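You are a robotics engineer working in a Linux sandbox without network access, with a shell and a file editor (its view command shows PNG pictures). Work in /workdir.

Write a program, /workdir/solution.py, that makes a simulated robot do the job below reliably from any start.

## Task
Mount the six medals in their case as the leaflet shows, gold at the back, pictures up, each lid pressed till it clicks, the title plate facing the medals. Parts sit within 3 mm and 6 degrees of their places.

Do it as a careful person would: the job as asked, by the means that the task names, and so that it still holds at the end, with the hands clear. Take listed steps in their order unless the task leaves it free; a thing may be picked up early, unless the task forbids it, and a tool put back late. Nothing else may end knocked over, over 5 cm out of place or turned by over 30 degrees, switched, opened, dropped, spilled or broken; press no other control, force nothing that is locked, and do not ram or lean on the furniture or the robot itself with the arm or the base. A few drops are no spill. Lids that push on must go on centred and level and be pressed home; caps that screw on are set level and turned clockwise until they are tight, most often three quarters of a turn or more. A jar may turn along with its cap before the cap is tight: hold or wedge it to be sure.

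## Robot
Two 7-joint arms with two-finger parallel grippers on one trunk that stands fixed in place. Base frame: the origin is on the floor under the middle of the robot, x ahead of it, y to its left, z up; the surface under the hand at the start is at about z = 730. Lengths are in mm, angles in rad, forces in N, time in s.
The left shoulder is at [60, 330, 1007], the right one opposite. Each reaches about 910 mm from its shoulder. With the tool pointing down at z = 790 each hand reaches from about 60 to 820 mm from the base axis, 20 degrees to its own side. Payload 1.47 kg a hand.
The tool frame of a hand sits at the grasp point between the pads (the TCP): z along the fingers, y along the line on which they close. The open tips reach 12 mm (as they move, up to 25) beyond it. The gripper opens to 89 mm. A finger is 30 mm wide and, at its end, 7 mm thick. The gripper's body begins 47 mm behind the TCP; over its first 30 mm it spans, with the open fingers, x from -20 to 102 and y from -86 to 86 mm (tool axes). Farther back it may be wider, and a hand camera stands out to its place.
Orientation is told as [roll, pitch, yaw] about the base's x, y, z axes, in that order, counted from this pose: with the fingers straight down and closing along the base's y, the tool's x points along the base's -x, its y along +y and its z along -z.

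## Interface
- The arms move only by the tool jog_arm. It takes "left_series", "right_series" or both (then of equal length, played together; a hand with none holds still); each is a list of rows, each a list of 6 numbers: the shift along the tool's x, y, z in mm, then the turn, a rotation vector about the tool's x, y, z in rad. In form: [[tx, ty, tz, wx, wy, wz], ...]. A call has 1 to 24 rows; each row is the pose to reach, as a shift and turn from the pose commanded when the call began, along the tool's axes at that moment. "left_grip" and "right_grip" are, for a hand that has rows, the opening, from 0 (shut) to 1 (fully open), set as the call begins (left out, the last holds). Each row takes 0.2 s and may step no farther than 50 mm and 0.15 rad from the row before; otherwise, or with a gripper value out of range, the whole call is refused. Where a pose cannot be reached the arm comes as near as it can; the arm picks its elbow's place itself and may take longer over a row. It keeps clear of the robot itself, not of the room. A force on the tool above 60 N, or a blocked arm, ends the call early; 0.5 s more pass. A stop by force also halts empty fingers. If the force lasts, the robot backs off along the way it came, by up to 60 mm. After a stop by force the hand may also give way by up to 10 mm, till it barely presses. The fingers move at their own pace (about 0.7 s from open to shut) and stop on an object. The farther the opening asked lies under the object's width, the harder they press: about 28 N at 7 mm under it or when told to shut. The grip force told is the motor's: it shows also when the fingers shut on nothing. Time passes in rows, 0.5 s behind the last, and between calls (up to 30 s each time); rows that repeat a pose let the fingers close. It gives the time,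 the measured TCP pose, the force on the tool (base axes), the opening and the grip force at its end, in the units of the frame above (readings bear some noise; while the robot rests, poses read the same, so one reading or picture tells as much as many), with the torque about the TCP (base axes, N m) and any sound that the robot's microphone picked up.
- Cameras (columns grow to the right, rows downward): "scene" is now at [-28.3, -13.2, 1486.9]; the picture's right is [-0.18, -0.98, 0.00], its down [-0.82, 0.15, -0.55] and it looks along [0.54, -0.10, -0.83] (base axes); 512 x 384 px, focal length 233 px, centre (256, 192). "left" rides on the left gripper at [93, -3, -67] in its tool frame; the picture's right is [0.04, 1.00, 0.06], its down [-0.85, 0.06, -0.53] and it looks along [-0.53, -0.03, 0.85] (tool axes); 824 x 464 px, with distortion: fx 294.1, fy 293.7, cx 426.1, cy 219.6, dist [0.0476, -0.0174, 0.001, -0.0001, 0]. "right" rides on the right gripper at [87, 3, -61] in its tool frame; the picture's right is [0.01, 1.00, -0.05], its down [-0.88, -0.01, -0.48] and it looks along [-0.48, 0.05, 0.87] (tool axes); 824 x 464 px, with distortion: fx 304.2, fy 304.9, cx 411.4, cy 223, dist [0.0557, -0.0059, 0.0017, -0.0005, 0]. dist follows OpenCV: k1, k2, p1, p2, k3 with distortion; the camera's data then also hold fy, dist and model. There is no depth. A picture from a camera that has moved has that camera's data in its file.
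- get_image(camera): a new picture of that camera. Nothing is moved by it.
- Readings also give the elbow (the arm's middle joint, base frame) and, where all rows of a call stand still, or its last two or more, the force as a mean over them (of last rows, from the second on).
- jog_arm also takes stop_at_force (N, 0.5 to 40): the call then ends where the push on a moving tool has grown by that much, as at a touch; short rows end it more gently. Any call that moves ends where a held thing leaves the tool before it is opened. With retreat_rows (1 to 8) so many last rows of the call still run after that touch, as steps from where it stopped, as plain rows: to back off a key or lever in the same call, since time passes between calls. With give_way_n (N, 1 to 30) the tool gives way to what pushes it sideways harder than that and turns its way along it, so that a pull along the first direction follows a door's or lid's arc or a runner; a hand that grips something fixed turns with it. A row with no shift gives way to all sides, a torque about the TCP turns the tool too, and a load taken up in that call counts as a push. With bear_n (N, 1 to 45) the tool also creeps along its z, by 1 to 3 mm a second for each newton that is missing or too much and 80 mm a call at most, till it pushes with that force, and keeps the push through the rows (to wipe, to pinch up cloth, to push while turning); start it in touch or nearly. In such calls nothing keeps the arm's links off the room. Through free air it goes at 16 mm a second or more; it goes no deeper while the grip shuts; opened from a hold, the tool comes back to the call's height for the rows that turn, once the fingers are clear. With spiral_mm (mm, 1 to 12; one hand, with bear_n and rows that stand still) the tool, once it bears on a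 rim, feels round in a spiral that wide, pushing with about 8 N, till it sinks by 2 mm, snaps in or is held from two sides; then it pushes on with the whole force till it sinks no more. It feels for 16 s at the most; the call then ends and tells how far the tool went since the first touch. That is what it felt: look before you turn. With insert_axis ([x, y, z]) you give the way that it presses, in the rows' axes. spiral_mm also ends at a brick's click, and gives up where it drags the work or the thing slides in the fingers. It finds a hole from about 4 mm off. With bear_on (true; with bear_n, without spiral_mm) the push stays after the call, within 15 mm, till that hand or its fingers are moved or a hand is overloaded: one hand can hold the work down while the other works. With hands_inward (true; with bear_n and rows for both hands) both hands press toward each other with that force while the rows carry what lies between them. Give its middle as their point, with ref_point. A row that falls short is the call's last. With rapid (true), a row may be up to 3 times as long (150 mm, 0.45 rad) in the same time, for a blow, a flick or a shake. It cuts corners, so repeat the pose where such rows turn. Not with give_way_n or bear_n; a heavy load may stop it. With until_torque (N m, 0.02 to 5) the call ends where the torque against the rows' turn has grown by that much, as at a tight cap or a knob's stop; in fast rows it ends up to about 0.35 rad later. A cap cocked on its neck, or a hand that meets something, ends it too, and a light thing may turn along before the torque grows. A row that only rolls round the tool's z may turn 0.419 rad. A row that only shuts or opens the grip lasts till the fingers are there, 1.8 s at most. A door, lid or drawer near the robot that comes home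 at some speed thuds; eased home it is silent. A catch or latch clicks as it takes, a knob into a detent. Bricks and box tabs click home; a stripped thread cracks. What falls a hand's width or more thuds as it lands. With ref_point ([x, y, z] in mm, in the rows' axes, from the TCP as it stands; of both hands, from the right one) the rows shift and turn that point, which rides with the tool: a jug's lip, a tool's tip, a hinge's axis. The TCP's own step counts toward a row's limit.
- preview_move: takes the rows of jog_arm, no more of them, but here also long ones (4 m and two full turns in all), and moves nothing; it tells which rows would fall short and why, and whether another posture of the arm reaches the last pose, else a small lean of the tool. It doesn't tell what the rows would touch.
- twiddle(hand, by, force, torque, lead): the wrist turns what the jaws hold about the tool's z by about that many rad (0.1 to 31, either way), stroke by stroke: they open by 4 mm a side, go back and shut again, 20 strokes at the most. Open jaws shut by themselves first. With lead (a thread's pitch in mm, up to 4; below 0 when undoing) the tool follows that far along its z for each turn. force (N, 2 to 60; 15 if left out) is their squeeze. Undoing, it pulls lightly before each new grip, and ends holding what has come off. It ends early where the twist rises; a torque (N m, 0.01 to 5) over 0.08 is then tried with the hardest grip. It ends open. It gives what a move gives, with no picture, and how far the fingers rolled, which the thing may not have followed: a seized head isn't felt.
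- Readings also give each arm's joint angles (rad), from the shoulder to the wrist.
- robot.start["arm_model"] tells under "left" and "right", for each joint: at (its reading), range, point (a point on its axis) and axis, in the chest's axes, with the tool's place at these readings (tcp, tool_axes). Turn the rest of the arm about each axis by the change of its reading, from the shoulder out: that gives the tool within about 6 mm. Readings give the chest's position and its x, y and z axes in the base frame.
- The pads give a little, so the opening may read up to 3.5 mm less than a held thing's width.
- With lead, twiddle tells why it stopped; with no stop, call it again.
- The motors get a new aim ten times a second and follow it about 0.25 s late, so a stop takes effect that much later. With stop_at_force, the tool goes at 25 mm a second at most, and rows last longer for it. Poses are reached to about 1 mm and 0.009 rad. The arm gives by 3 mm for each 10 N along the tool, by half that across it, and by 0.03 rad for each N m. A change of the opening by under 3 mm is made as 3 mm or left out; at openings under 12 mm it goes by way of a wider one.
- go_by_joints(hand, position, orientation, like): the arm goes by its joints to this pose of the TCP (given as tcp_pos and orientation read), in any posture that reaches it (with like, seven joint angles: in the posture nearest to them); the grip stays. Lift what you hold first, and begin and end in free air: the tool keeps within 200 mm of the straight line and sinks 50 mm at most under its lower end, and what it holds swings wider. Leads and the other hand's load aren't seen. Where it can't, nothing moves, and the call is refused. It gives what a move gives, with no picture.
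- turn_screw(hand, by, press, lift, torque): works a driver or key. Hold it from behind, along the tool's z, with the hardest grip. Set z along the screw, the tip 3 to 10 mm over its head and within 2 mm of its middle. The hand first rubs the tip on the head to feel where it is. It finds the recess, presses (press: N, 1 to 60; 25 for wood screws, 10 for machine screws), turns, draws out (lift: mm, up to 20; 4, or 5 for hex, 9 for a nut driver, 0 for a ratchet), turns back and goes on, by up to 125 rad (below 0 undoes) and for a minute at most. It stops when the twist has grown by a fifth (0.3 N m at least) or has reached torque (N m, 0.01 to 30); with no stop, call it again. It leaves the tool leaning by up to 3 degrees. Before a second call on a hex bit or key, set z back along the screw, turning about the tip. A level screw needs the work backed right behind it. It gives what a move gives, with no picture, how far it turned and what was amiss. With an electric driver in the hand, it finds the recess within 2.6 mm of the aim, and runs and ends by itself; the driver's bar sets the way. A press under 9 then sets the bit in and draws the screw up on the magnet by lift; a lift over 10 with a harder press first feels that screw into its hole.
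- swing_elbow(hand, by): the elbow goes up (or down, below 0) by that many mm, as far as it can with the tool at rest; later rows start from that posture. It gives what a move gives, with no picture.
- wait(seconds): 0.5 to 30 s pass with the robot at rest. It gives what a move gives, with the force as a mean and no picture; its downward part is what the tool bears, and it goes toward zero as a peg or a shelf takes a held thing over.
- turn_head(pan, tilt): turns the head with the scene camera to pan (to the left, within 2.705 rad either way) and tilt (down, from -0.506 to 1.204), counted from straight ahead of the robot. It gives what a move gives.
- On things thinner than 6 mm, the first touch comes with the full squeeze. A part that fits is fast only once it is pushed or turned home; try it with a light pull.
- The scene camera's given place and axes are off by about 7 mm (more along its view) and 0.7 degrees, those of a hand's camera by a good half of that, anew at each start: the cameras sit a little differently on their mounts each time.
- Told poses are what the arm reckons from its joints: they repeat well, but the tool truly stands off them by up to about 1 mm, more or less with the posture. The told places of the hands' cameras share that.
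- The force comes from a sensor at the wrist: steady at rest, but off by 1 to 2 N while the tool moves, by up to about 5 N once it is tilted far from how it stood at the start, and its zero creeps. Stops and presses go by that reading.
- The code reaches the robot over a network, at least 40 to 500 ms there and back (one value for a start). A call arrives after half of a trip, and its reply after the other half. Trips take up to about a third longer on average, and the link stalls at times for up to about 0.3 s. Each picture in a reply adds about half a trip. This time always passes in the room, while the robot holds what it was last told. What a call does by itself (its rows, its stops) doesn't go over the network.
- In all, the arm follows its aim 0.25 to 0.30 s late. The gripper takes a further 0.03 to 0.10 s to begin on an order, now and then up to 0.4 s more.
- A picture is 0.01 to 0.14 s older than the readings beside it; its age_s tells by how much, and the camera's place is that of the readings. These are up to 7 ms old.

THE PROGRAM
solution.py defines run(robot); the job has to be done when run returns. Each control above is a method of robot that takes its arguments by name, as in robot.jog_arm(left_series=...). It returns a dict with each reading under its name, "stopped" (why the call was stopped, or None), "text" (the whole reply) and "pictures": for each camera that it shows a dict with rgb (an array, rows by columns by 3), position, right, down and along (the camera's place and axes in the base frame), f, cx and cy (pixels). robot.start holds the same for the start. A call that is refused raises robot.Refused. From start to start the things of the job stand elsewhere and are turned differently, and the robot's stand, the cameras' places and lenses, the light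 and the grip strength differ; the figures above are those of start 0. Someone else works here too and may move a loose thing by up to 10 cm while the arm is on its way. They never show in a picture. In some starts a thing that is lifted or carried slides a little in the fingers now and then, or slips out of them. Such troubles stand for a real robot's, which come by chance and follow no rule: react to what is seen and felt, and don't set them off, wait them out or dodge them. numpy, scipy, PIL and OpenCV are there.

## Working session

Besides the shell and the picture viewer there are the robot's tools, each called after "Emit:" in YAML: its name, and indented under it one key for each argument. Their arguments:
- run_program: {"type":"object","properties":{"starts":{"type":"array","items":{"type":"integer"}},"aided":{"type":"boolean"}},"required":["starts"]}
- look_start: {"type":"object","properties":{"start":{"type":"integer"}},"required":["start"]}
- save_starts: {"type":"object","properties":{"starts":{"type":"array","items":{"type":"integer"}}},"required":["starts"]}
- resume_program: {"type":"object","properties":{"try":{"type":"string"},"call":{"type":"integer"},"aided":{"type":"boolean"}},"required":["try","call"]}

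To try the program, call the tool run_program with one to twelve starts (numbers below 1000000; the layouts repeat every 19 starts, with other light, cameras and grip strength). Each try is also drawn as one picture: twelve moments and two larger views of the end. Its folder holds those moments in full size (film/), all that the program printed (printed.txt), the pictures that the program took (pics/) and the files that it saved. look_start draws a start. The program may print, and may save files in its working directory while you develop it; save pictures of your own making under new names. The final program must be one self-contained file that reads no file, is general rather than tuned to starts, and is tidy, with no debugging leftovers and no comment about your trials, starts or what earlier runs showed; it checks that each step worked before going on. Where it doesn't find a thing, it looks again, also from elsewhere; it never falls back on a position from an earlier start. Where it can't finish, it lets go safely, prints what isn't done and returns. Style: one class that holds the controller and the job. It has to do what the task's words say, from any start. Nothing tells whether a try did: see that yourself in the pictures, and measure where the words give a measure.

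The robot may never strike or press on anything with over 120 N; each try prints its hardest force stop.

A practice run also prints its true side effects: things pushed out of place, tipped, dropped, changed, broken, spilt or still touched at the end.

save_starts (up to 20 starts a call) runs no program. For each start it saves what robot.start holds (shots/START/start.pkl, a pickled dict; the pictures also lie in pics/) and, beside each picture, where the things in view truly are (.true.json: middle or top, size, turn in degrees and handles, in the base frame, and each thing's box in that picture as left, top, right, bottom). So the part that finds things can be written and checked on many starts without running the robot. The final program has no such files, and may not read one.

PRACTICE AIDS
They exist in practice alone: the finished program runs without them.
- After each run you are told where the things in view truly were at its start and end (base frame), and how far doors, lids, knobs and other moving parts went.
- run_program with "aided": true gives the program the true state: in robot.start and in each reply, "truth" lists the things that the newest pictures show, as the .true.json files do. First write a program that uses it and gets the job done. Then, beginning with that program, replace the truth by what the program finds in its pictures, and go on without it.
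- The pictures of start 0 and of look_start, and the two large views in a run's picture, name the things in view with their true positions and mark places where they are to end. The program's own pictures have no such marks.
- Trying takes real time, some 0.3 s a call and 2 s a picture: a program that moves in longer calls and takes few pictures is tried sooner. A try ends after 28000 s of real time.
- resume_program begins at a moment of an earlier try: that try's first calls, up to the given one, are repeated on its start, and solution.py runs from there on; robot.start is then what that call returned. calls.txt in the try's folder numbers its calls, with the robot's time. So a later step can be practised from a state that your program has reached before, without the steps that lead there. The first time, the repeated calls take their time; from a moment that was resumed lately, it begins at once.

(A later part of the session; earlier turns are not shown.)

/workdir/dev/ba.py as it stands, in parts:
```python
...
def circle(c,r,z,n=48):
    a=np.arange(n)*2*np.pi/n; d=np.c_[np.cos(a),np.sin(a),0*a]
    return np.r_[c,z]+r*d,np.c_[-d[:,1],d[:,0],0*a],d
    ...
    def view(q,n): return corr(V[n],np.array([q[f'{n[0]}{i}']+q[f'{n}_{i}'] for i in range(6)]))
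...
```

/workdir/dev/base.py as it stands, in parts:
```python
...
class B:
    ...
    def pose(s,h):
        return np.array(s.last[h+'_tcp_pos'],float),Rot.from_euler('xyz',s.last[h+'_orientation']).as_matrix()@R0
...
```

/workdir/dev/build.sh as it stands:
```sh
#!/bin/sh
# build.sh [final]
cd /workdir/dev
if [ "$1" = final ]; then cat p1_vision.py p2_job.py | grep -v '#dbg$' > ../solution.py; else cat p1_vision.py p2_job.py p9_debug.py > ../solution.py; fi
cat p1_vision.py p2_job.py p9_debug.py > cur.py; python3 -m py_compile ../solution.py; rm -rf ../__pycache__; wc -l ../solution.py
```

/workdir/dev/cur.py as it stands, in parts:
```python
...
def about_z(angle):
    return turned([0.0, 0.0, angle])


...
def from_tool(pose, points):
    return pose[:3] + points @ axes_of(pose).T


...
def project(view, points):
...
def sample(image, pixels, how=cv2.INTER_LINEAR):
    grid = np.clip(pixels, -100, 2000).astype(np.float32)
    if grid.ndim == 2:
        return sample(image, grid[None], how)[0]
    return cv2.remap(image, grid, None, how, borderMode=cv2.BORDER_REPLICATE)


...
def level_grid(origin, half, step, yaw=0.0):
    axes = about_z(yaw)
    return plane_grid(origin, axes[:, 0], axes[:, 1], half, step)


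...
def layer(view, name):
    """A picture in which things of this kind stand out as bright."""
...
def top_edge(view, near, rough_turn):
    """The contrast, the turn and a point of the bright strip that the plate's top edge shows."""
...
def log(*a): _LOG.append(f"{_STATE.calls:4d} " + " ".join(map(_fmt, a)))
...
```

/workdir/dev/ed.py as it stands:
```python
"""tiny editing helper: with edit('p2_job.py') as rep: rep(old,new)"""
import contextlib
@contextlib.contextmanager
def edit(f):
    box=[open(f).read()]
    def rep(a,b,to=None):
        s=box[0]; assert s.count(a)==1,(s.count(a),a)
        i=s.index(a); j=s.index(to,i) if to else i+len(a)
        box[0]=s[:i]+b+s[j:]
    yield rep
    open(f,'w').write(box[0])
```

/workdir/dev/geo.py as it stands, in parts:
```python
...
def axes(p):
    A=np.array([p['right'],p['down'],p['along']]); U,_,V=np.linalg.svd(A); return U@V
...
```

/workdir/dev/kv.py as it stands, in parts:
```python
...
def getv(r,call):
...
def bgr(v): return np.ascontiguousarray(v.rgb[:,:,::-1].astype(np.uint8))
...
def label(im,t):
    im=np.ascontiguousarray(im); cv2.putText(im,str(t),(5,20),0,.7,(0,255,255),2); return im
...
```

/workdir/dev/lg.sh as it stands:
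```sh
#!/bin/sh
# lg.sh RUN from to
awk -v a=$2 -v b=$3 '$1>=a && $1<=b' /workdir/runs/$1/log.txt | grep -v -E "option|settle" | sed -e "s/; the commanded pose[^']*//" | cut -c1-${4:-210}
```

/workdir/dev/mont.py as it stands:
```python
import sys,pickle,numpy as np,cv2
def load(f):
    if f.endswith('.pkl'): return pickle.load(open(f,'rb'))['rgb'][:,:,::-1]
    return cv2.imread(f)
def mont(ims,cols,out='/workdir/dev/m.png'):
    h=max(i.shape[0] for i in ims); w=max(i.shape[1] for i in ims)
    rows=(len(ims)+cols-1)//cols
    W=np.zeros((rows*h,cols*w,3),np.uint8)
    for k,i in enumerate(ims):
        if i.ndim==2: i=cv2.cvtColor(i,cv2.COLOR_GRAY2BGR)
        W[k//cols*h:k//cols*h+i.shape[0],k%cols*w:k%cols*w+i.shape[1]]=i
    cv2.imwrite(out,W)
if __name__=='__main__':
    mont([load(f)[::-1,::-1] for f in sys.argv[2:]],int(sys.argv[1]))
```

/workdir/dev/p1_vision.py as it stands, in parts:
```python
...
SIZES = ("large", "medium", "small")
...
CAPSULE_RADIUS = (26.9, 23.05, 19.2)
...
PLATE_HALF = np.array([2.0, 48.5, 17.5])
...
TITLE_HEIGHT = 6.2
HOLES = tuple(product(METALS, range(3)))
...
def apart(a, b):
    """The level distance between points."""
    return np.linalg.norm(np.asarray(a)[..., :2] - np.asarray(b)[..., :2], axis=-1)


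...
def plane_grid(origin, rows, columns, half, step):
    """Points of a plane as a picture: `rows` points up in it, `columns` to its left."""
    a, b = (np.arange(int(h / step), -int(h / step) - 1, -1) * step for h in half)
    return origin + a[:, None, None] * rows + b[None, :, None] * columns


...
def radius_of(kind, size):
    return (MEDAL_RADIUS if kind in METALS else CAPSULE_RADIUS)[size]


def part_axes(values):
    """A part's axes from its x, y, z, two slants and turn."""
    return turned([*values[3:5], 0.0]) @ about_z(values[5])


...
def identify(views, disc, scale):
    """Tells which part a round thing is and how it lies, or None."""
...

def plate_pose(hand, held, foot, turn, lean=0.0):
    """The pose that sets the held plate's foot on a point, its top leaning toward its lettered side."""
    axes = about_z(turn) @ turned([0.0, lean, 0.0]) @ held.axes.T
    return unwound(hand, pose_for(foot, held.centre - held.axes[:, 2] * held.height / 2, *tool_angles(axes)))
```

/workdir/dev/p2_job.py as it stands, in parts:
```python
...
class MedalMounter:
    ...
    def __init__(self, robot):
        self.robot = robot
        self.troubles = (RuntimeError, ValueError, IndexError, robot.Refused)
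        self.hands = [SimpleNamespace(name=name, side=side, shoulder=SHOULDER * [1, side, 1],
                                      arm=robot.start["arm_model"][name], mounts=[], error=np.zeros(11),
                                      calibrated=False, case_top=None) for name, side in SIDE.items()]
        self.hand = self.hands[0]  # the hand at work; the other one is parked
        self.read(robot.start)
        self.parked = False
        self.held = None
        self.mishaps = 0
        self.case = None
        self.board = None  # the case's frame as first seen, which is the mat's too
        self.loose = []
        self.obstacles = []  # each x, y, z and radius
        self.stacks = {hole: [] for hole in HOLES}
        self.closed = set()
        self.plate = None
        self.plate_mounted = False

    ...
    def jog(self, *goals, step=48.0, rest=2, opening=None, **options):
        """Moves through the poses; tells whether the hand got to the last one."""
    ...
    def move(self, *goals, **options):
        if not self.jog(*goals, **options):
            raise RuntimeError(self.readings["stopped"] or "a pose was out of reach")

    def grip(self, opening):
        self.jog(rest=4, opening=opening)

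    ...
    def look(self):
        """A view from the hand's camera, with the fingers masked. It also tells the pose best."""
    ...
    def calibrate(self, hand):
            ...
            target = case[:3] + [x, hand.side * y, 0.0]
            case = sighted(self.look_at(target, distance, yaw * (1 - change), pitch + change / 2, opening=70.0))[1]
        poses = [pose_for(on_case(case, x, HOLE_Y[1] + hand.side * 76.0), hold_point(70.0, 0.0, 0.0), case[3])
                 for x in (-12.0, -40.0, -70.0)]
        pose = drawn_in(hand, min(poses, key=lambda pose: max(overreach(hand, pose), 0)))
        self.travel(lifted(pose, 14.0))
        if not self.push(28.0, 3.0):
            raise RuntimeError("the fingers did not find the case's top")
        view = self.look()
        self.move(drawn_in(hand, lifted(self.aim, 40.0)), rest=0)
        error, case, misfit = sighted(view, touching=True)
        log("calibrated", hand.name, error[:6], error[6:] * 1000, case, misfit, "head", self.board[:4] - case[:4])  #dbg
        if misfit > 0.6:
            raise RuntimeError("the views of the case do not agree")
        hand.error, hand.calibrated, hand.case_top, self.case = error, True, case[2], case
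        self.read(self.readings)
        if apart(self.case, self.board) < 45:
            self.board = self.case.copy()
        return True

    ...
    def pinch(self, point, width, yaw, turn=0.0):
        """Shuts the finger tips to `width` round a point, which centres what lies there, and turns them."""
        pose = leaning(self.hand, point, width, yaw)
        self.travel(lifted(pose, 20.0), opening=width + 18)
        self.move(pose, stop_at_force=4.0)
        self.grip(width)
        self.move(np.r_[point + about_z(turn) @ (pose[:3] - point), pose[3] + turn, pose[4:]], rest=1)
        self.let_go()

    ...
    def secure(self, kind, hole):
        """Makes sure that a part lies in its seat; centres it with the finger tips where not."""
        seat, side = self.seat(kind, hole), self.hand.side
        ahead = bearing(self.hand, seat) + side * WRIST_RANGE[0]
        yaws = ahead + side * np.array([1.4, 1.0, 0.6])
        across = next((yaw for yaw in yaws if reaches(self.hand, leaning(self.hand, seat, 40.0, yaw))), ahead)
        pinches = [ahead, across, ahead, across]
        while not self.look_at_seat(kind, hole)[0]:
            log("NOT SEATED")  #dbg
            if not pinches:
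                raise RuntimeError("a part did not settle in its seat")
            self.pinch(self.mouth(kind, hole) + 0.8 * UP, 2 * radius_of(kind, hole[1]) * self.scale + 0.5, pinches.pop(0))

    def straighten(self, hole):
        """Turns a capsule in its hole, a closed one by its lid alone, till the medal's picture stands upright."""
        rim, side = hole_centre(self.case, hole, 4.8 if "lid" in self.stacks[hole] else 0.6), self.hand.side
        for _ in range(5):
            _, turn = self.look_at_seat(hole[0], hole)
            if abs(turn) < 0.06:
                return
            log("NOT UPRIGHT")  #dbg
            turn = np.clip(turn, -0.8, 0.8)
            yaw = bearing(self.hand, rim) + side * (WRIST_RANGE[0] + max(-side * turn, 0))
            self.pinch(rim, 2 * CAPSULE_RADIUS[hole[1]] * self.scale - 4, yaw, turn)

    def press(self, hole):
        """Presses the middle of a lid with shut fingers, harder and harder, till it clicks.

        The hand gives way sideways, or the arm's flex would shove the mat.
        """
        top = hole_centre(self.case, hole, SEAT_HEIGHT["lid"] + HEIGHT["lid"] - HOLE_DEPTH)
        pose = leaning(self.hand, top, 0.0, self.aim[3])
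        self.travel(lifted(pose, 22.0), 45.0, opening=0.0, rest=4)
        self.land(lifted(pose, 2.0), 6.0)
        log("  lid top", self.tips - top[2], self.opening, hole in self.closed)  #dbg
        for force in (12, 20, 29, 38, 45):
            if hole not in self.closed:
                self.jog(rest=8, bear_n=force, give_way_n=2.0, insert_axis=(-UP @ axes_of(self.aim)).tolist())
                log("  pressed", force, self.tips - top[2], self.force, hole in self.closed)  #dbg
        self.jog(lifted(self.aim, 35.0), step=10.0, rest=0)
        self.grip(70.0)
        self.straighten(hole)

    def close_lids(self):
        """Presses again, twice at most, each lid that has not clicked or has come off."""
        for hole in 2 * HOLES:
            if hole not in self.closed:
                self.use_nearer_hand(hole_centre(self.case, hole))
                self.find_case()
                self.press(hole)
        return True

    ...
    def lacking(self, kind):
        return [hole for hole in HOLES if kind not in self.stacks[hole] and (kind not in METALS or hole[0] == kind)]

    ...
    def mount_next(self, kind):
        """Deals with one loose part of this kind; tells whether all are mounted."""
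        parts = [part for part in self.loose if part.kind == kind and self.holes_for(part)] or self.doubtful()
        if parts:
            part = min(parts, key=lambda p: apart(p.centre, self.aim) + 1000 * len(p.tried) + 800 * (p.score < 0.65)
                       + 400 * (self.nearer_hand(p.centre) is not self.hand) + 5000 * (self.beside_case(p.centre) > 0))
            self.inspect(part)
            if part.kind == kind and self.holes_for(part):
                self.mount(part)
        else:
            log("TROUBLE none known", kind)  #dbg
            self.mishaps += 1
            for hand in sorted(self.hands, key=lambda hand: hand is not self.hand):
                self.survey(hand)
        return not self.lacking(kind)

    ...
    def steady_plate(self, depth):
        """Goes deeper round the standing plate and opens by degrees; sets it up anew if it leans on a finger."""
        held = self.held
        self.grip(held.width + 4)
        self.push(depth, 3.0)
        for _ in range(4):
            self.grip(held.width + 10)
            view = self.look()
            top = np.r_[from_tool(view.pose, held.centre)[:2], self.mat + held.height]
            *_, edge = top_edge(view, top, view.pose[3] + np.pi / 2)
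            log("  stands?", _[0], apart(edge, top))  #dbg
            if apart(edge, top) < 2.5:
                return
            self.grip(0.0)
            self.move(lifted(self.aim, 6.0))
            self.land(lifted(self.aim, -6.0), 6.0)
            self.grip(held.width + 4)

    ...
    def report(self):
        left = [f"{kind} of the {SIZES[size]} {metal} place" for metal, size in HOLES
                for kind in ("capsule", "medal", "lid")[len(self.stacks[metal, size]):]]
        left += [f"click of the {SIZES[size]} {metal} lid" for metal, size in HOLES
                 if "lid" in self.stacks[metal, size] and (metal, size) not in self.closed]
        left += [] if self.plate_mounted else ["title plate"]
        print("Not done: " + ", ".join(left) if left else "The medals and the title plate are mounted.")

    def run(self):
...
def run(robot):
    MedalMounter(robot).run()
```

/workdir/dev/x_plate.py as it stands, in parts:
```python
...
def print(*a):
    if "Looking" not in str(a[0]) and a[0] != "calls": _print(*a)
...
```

```bash
cd /workdir/dev && grep -h "stands?" ../runs/020_start123/log.txt | tail -2;  grep -h "stands?" ../runs/020_start190/log.txt | head -6; cat > t44.py <<'E'
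from kv import *
ims=[]
for r,c in (('020_start123',811),('020_start123',844),('020_start190',600),('020_start190',672)):
    v,j,h=getv(r,c); im=bgr(v)
    top=np.r_[from_tool(v.pose,j.held.centre)[:2],j.mat+j.held.height]
    ct,t,e=top_edge(v,top,v.pose[3]+np.pi/2); print(ct,t-v.pose[3]-np.pi/2,e-top)
    for a in range(-40,41,10):
        for s in (-2,2): cv2.circle(im,tuple(project(v,e+about_z(t)@[s,a,0]).round().astype(int).tolist()),2,(0,0,255),-1)
    ims.append(label(im[::-1,::-1][:,200:620],f'{c} {v.pose[4]:.2f}'))
mont(ims,4)
E
python3 t44.py
```

```text
 811   stands? 0.99 0.00
 844   stands? 0.74 1.40
 568   stands? 0.99 0.20
 600   stands? 0.64 5.00
 607   stands? 0.90 0.60
 640   stands? 0.86 0.80
 672   stands? 0.92 1.60
 704   stands? 0.67 5.00
0.9919745 -0.009999999999999787 [0. 0. 0.]
0.73736626 0.004999999999999893 [1.391 0.155 0.   ]
0.64264745 0.0 [ 4.991 -0.295  0.   ]
0.91969866 0.0050000000000001155 [-1.598  0.073  0.   ]
```

View /workdir/dev/m.png

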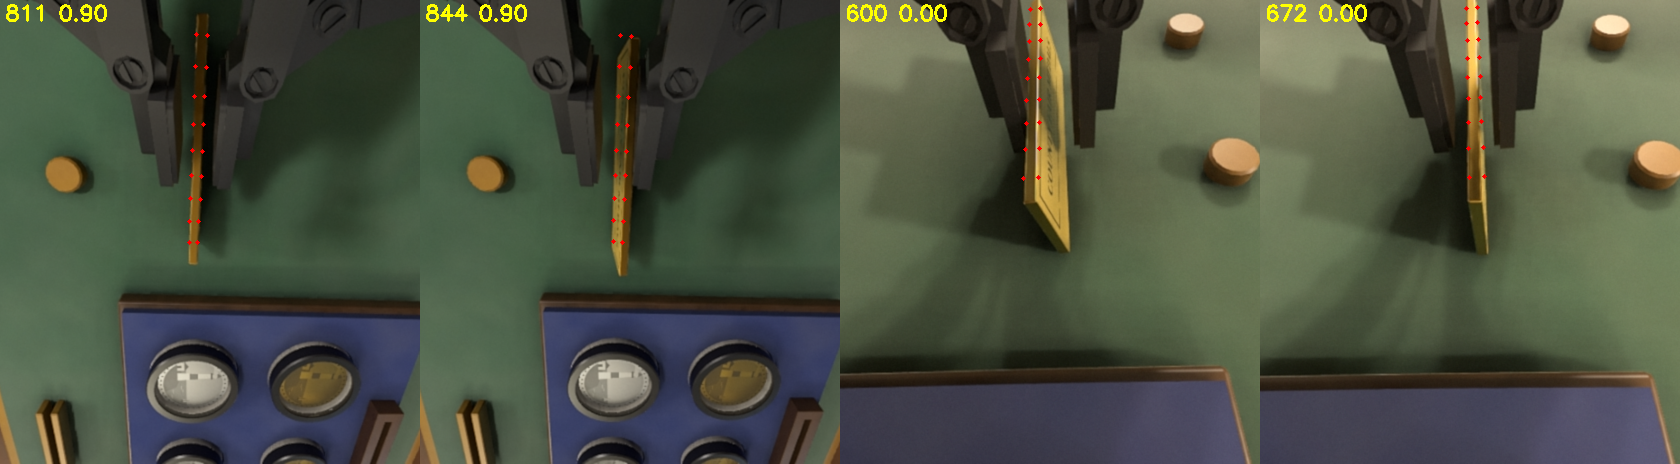

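```bash
cd /workdir/dev && cat > t46.py <<'E'
from kv import *
for s in (123,190,198,204,218,223,237):
  r=f'020_start{s}'; out=[]
  for l in open(f'/workdir/runs/{r}/log.txt'):
    if 'stands?' in l:
        w=l.split(); v,j,h=getv(r,int(w[0]))
        top=np.r_[from_tool(v.pose,j.held.centre)[:2],j.mat+j.held.height]
        p=np.median(sample(layer(v,'plate'),project(v,level_grid(top,(30,5),1.0,v.pose[3]))),axis=0)
        out.append(f'{w[3]}:{p[0]:.0f}/{p.max():.0f}/{p[-1]:.0f}')
  print(s,' '.join(out))
E
python3 t46.py
```

```text
123 0.40:2/65/1 0.40:-11/83/-9 0.00:-11/83/-8 0.20:-11/83/-8 0.00:-11/84/-8 1.40:-11/85/76
190 0.20:31/63/8 5.00:60/60/9 0.60:10/54/9 0.80:15/55/8 1.60:10/56/9 5.00:61/61/8 0.60:11/56/8 4.80:61/61/8 0.60:16/56/8 4.80:62/62/8 0.00:12/56/8 4.80:61/61/8 0.60:11/55/9
198 4.80:29/74/74 0.60:15/72/35 1.00:21/72/34 1.00:22/71/34 0.60:15/72/33 0.60:18/72/34 4.80:18/73/73 1.00:15/69/33 4.80:18/72/72 0.60:15/72/38 0.60:16/71/35
204 0.00:19/66/52 0.40:5/78/9 0.20:5/80/8 0.20:5/82/7 0.40:5/78/6 0.60:5/80/9 0.40:5/78/6 0.60:5/83/9
218 0.00:11/56/4 0.40:-4/68/3 0.40:-4/67/4 0.40:-3/67/6 0.60:-4/66/3 0.60:-4/67/3 0.60:-3/67/4
223 0.00:17/52/12 0.20:2/67/11 0.40:2/66/13 0.20:3/68/11 0.20:2/66/11 0.20:3/64/9 0.20:3/65/11 0.20:3/68/11
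237 0.00:4/51/2 0.20:-8/69/2 0.40:-8/69/1 0.00:-8/68/4 0.20:-8/69/3 0.40:-8/70/1 0.20:-8/69/4 0.40:-8/69/1
```

```bash
cd /workdir/dev && sed -i 's/level_grid(top,(30,5),1.0,v.pose\[3\])/level_grid(top,(30,5.6),1.1,v.pose[3])/; s/p=np.median(\(.*\),axis=0)/p=np.percentile(\1,25,axis=0)/' t46.py && python3 t46.py
```

```text
123 0.40:0/62/1 0.40:-12/75/-9 0.00:-12/75/-8 0.20:-12/75/-10 0.00:-12/75/-9 1.40:-12/79/70
190 0.20:8/60/8 5.00:58/58/7 0.60:8/53/8 0.80:8/54/8 1.60:8/53/8 5.00:60/60/7 0.60:8/54/8 4.80:59/59/7 0.60:8/55/8 4.80:61/61/7 0.00:8/55/8 4.80:60/60/7 0.60:8/54/8
198 4.80:15/71/70 0.60:14/67/29 1.00:15/65/28 1.00:15/66/29 0.60:14/67/27 0.60:14/65/29 4.80:14/72/69 1.00:14/64/28 4.80:14/71/69 0.60:14/68/31 0.60:14/66/28
204 0.00:15/64/18 0.40:4/76/5 0.20:4/77/5 0.20:4/79/4 0.40:3/76/5 0.60:4/75/6 0.40:4/76/5 0.60:4/75/6
218 0.00:5/55/2 0.40:-4/64/-2 0.40:-3/63/1 0.40:-4/64/-0 0.60:-5/64/-2 0.60:-4/63/-1 0.60:-4/63/1
223 0.00:3/50/8 0.20:2/61/1 0.40:2/61/1 0.20:2/61/0 0.20:2/61/1 0.20:2/61/1 0.20:2/61/1 0.20:2/61/1
237 0.00:3/49/-0 0.20:-9/62/-5 0.40:-9/62/-2 0.00:-9/62/1 0.20:-9/62/-2 0.40:-9/62/-4 0.20:-9/61/2 0.40:-9/62/-4
```

```bash
cd /workdir/dev
python3 - <<'E'
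from ed import edit
with edit("p1_vision.py") as rep:
    rep('''def plate_pose(hand''','''def plate_leans(view, top):
    """Tells whether brass shows next to one of the fingers that stand open round the plate's top."""
    between = level_grid(top, (30, 5.6), 1.1, view.pose[3])
    brass = np.percentile(sample(layer(view, "plate"), project(view, between)), 25, axis=0)
    return max(brass[0], brass[-1]) > 0.67 * brass.max()


def plate_pose(hand''')
with edit("p2_job.py") as rep:
    rep('''            view = self.look()
            top = np.r_[from_tool(view.pose, held.centre)[:2], self.mat + held.height]
            *_, edge = top_edge(view, top, view.pose[3] + np.pi / 2)
            log("  stands?", _[0], apart(edge, top))  #dbg
            if apart(edge, top) < 2.5:
                return
''','''            if not plate_leans(self.look(), np.r_[from_tool(self.aim, held.centre)[:2], self.mat + held.height]):
                return
            log("NOT STANDING")  #dbg
''')
    rep('''        for _ in range(4):
            self.grip(held.width + 10)''','''        for _ in range(6):
            self.grip(held.width + 10)''')
E
./build.sh; ./lg.sh 020_start123 540 625 170| grep -v "option\| disc \|TRUE \(large\|title\)" | head -60; ./lg.sh 020_start218 385 450 170| grep -v "option\| disc " | head -50
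```

```text
1764 ../solution.py
 540   parked right [-2.028, 0.878, 2.285, 2.229, -0.621, 1.574, -2.068]
 544 inspect lid 2 [774.52 129.54 752.16] -> {kind=lid size=2 radius=19.35 centre=[776.61 130.32 749.72] slant=[-0.00 0.00] turn=0.00 score=0.94 tone=-0.91 yellow=-0.25}
 547 pick left [779.43 131.19 773.14 0.298 -0.240 0.000] pitch -0.24 yaw 0.11 cost 1.94 0.00 (silver 2) shift [0.05 0.07 0.10] 0.89
 549   felt 0.34 0.00 0.47 1059.00 [-0.068, 1.278, 0.869, 0.897, -1.079, 1.122, -2.161]
 551   gripped -0.30 22.00 [-0.30 -0.40 2.20] [-0.27 -0.31 0.26]
 554   held [0.75 0.16 -0.43] [0.00 0.01 -0.11] 0.92
 554   case [1.26 -0.77 0.19 0.001 0.000 0.002 0.001] 0.85
 556   landed lid (silver 2) [-0.24 -0.03 -0.81] tips 0.57 [-0.30 0.50 1.50]
 557   landed lid (silver 2) [-0.43 -0.03 0.09] tips -0.35 [-0.40 0.30 1.00]
 559   held [2.74 -0.76 -0.78] [0.05 -0.10 -0.11] 0.57
 559   case [-0.04 0.27 0.12 -0.001 0.000 0.002 -0.000] 0.86
 560       <jog_arm> ['left hand out of reach, approached as far as the arm can: row 3 (row 3: the arm is stretched; short by 3.0 mm and 0.035 rad)']
 560   landed lid (silver 2) [2.34 0.04 -5.81] tips 5.31 [-0.50 0.50 0.90]
 561   landed lid (silver 2) [1.46 0.38 -0.63] tips 0.15 [-0.20 0.50 3.60]
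 563   held [1.09 0.83 -1.02] [-0.01 -0.04 -0.11] 0.54
 563   case [-0.10 -0.29 -0.33 0.001 0.000 0.003 0.002] 0.87
 564       <jog_arm> ['left hand out of reach, approached as far as the arm can: row 2 (row 2: the arm is stretched; short by 6.0 mm and 0.035 rad)']
 564   landed lid (silver 2) [4.03 -1.11 -8.31] tips 6.94 [-0.40 0.90 0.90]
 565   landed lid (silver 2) [4.86 -0.58 -0.42] tips -0.91 [-1.10 -1.30 1.20]
 567   held [1.10 0.01 -1.18] [-0.03 -0.02 -0.12] 0.60
 567   case [-0.13 0.12 0.01 -0.000 0.000 0.002 0.001] 0.87
 568       <jog_arm> ['left hand out of reach, approached as far as the arm can: row 1 (row 1: the arm is stretched; short by 3.0 mm and 0.0 rad)']
 568   landed lid (silver 2) [4.80 -0.70 -10.43] tips 8.27 [-0.10 0.50 0.90]
 569   landed lid (silver 2) [4.02 -0.55 -3.04] tips 0.88 [-0.50 0.60 1.30]
 571   held [-0.09 -0.03 0.01] [-0.03 -0.02 -0.11] 0.59
 571   case [0.18 -0.02 0.36 -0.000 0.000 0.002 0.001] 0.89
 572       <jog_arm> ['left hand out of reach, approached as far as the arm can: row 1 (row 1: the arm is stretched; short by 3.0 mm and 0.0 rad)']
 572   landed lid (silver 2) [4.16 -2.07 -11.27] tips 9.12 [-0.40 0.80 1.30]
 573   landed lid (silver 2) [3.89 -2.74 -3.28] tips 1.14 [-0.60 0.70 0.90]
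 575   held [0.95 -0.19 -0.82] [0.01 -0.02 -0.11] 0.55
 575   case [0.09 0.11 -0.23 -0.000 0.000 0.002 0.001] 0.89
 576       <jog_arm> ['left hand out of reach, approached as far as the arm can: row 2 (row 2: the arm is stretched; short by 5.0 mm and 0.0 rad)']
 576   landed lid (silver 2) [6.17 -3.59 -11.39] tips 8.69 [-0.20 0.50 0.90]
 577   landed lid (silver 2) [6.12 -3.42 -4.51] tips 1.79 [-0.30 0.50 3.40]
 578 TROUBLE in insert  deliver
 578 TROUBLE a part did not go into its seat 
 583   set down [0.51 -0.18 0.17 -0.002 -0.001 -0.000]
 583 let go from 38.40 [-0.40 1.00 1.40]
 587   parked left [-2.025, 0.871, 2.278, 2.225, -0.616, 1.576, -2.073]
 589   case [0.71 -0.18 0.18 0.001 0.000 0.001 0.001] 0.80
 595 inspect lid 2 [775.06 130.00 751.94] -> {kind=lid size=2 radius=19.35 centre=[776.88 130.45 749.97] slant=[-0.01 0.01] turn=0.00 score=0.95 tone=-1.01 yellow=-0.26}
 598 pick left [779.62 131.54 773.38 0.379 -0.240 0.000] pitch -0.24 yaw 0.12 cost 1.96 0.00 (silver 2) shift [-0.21 0.06 0.03] 0.92
 600   felt 0.04 0.00 0.29 1064.10 [-0.007, 1.244, 0.735, 0.873, -0.955, 1.101, -2.108]
 602   gripped -0.30 21.30 [-0.20 0.80 2.00] [0.27 0.01 0.25]
 605   held [0.59 0.18 -0.26] [-0.00 0.01 -0.12] 0.94
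 605   case [-0.51 0.05 -0.04 -0.000 0.000 0.003 0.002] 0.87
 607   landed lid (silver 2) [0.23 -0.03 0.08] tips -0.24 [-0.30 0.70 1.00]
 608   landed lid (silver 2) [-0.66 0.47 3.39] tips -3.56 [-2.10 2.00 6.20]
 608 let go from 38.40 [-2.10 2.00 6.20]
 611   seated? lid (silver 2) [0.74 -0.52 0.12] [-0.00 0.01 -0.12] 0.89
 614   lid top 0.46 0.00 False
 615   pressed 12 -0.56 [-2.30 1.50 11.60] False
 616       <jog_arm> ['heard: snap']
 616   pressed 20 -1.95 [-1.80 1.50 19.20] True
 619   seated? silver (silver 2) [0.75 1.07 -1.20] [0.01 0.13 0.04] 0.67
 620       <swing_elbow> ['left hand out of reach, approached as far as the arm can: row 1']
 624 inspect lid 0 [612.00 283.05 752.91] -> {kind=lid size=0 radius=27.11 centre=[612.71 283.03 749.88] slant=[0.00 -0.01] turn=0.00 score=0.90 tone=-1.23 yellow=-0.23}
 385 pick right [553.26 142.12 778.22 0.114 0.000 0.000] pitch -0.00 yaw -0.05 cost 2.13 0.00 (gold 2) shift [0.05 0.16 -0.12] 0.86
 387   felt -0.07 8.67 0.42 1091.90 [0.337, 1.159, 0.817, 1.075, -0.798, 1.203, -2.161]
 389   gripped -0.21 27.60 [0.10 0.20 -0.10] [-0.40 -0.51 0.14]
 391       TRUE small gold medal [728.0, -113.0, 790.0] -83.00 1
 392   held [-0.15 0.03 -0.16] [0.01 0.02 0.01] 0.80
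 392   case [-0.21 -0.20 -0.11 0.005 0.000 0.001 -0.001] 0.96
 393       TRUE small gold medal [730.0, -112.0, 781.0] -83.00 1
 394       TRUE small gold medal [730.0, -112.0, 777.0] -83.00 1
 394   landed gold (gold 2) [-0.18 0.20 -2.93] tips 0.12 [0.10 0.30 0.70]
 394 let go from 26.90 [0.10 0.30 0.70]
 395       TRUE small gold medal [730.0, -112.0, 769.0] -80.00 0
 397   seated? gold (gold 2) [1.58 -0.32 -0.77] [0.01 0.01 0.06] 0.90
 398   seated? gold (gold 2) [1.19 -0.33 -0.29] [-0.01 0.00 0.06] 0.89
 398 NOT UPRIGHT
 401       <jog_arm> ['stopped in row 4 (right hand): the held thing left the tool']
 402       <jog_arm> ['stopped in row 2 (right hand): the held thing left the tool']
 402 TROUBLE stopped in row 2 (right hand): the held thing left the tool
 403 let go from 38.00 [0.30 0.40 0.00]
 407   parked right [-2.028, 0.874, 2.281, 2.225, -0.621, 1.576, -2.072]
 409   case [0.04 -0.40 -0.20 -0.001 0.000 0.001 -0.000] 0.86
 415 inspect lid 1 [713.31 -40.14 772.18] -> {kind=gold size=1 radius=17.44 centre=[720.07 -37.44 768.95] slant=[0.02 0.01] turn=0.18 score=0.91 tone=-0.27 yellow=1.75}
 415 TROUBLE a part was not where it had been seen 
 416 let go from 75.20 [0.10 0.60 0.10]
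 420   parked right [-2.025, 0.873, 2.279, 2.222, -0.62, 1.581, -2.073]
 422   case [1.37 0.24 -0.13 0.001 0.000 -0.001 0.001] 0.90
 424 TROUBLE none known gold
 434   parked right [-2.026, 0.869, 2.281, 2.224, -0.616, 1.576, -2.073]
 444   parked left [-2.03, 0.873, 2.285, 2.227, -0.621, 1.573, -2.07]
 448 inspect silver 1 [603.28 -239.66 755.84] -> {kind=silver size=1 radius=17.44 centre=[603.03 -240.10 757.44] slant=[0.02 0.01] turn=-2.79 score=0.91 tone=-0.10 yellow
```

```bash
cd /workdir/dev && python3 - <<'E'
from ed import edit
with edit("p2_job.py") as rep:
    rep('''        self.move(np.r_[point + about_z(turn)''','''        self.jog(np.r_[point + about_z(turn)''')
    rep('''        else:
            log("TROUBLE none known", kind)  #dbg''','''        elif self.lacking(kind):
            log("TROUBLE none known", kind)  #dbg''')
    rep('''        self.closed = set()
''','''        self.closed = set()
        self.upright = set()
''')
    rep('''            if abs(turn) < 0.06:
                return
''','''            if abs(turn) < 0.06:
                return True
''')
    rep('''            self.pinch(rim, 2 * CAPSULE_RADIUS[hole[1]] * self.scale - 4, yaw, turn)
''','''            self.pinch(rim, 2 * CAPSULE_RADIUS[hole[1]] * self.scale - 4, yaw, turn)
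        return False
''')
    rep('''        self.grip(70.0)
        self.straighten(hole)
''','''        self.grip(70.0)
        if self.straighten(hole):
            self.upright.add(hole)
''')
    rep('''        """Presses again, twice at most, each lid that has not clicked or has come off."""
        for hole in 2 * HOLES:
            if hole not in self.closed:
''','''        """Goes back, twice at most, to each capsule that is not yet shut and upright."""
        for hole in 2 * HOLES:
            if hole not in self.closed & self.upright:
''')
    rep('''        left += [f"click of the {SIZES[size]} {metal} lid" for metal, size in HOLES
                 if "lid" in self.stacks[metal, size] and (metal, size) not in self.closed]
''','''        left += [f"{step} the {SIZES[size]} {metal} capsule" for metal, size in HOLES
                 for step, done in (("shutting", self.closed), ("straightening", self.upright))
                 if "lid" in self.stacks[metal, size] and (metal, size) not in done]
''')
E
./build.sh; python3 - <<'E'
import ast,re,subprocess
s=subprocess.run("cat p1_vision.py p2_job.py | grep -v '#dbg$'",shell=True,capture_output=True,text=True,cwd='/workdir/dev').stdout
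t=ast.parse(s)
names=[n.name for n in ast.walk(t) if isinstance(n,ast.FunctionDef)]+[x.id for n in t.body if isinstance(n,ast.Assign) for x in n.targets]+[a.name for n in t.body if isinstance(n,ast.ImportFrom) for a in n.names]
print('unused',[n for n in names if len(re.findall(r'\b'+n+r'\b',s))<2])
print('long',[(i+1,len(l)) for i,l in enumerate(s.split('\n')) if len(l)>120], len(s.split('\n')))
print(re.findall(r'\b(?:keep|traceback|dbg)\b|[^.]\blog\(',s))
E
```

```text
1768 ../solution.py
unused ['__init__']
long [(553, 126), (687, 125), (750, 124), (1083, 123), (1097, 121), (1350, 122), (1365, 122)] 1685
[]
```

```bash
cd /workdir/dev && ./build.sh final && awk 'length>120{print NR": "$0}' ../solution.py
```

```text
1684 ../solution.py
553:         profile = [(0, 0), (r - 0.05, 0), (r - 0.05, h - 0.4), (r - 0.5, h), (r - 4.85, h), (r - 4.85, h - 0.6), (r, h - 0.6)]
687:     return grid[::4, ::4][cv2.distanceTransform(np.pad(bare, 1).astype(np.uint8), cv2.DIST_L2, 5)[1:-1:4, 1:-1:4] > room / 3]
750:     band = plane_grid(values[:3] + axes @ [side * PLATE_HALF[0], 0.0, TITLE_HEIGHT], axes[:, 2], axes[:, 1], (2.5, 38), 0.5)
1083:             self.obstacles += [(*self.plate[:3] + part_axes(self.plate)[:, 1] * along, 7.0) for along in range(-48, 49, 6)]
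1097:         found = identify(views, next((disc for disc in discs if apart(disc.centre, part.centre) < 25), part), self.scale)
1350:         found = fit_part([self.look()], kind, hole[1], self.scale, [*seat, 0, 0], [2, 2, 1, 0.1, 0.1], floor=self.case[2])
1365:             self.pinch(self.mouth(kind, hole) + 0.8 * UP, 2 * radius_of(kind, hole[1]) * self.scale + 0.5, pinches.pop(0))
```

```bash
cd /workdir/dev && python3 - <<'E'
from ed import edit
with edit("p1_vision.py") as rep:
    rep('''(r - 0.5, h), (r - 4.85, h), (r - 4.85, h - 0.6), (r, h - 0.6)]''','''(r - 0.5, h),
                   (r - 4.85, h), (r - 4.85, h - 0.6), (r, h - 0.6)]''')
    rep('''    return grid[::4, ::4][cv2.distanceTransform(np.pad(bare, 1).astype(np.uint8), cv2.DIST_L2, 5)[1:-1:4, 1:-1:4] > room / 3]
''','''    clearance = 3.0 * cv2.distanceTransform(np.pad(bare, 1).astype(np.uint8), cv2.DIST_L2, 5)
    return grid[::4, ::4][clearance[1:-1:4, 1:-1:4] > room]
''')
    rep('''    band = plane_grid(values[:3] + axes @ [side * PLATE_HALF[0], 0.0, TITLE_HEIGHT], axes[:, 2], axes[:, 1], (2.5, 38), 0.5)
''','''    middle = values[:3] + axes @ [side * PLATE_HALF[0], 0.0, TITLE_HEIGHT]
    band = plane_grid(middle, axes[:, 2], axes[:, 1], (2.5, 38), 0.5)
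''')
with edit("p2_job.py") as rep:
    rep('''            self.obstacles += [(*self.plate[:3] + part_axes(self.plate)[:, 1] * along, 7.0) for along in range(-48, 49, 6)]
''','''            along = part_axes(self.plate)[:, 1]
            self.obstacles += [(*self.plate[:3] + along * y, 7.0) for y in range(-48, 49, 6)]
''')
    rep('''        found = identify(views, next((disc for disc in discs if apart(disc.centre, part.centre) < 25), part), self.scale)
''','''        nearby = (disc for disc in discs if apart(disc.centre, part.centre) < 25)
        found = identify(views, next(nearby, part), self.scale)
''')
    rep('''[2, 2, 1, 0.1, 0.1], floor=self.case[2])''','''[2, 2, 1, 0.1, 0.1],
                         floor=self.case[2])''')
    rep('''        pinches = [ahead, across, ahead, across]
''','''        pinches, width = [ahead, across, ahead, across], 2 * radius_of(kind, hole[1]) * self.scale
''')
    rep('''2 * radius_of(kind, hole[1]) * self.scale + 0.5, pinches.pop(0))''','''width + 0.5, pinches.pop(0))''')
E
./build.sh final; cp p1_vision.py p1_v019.bak; cp p2_job.py p2_v019.bak
```

```text
1690 ../solution.py
```

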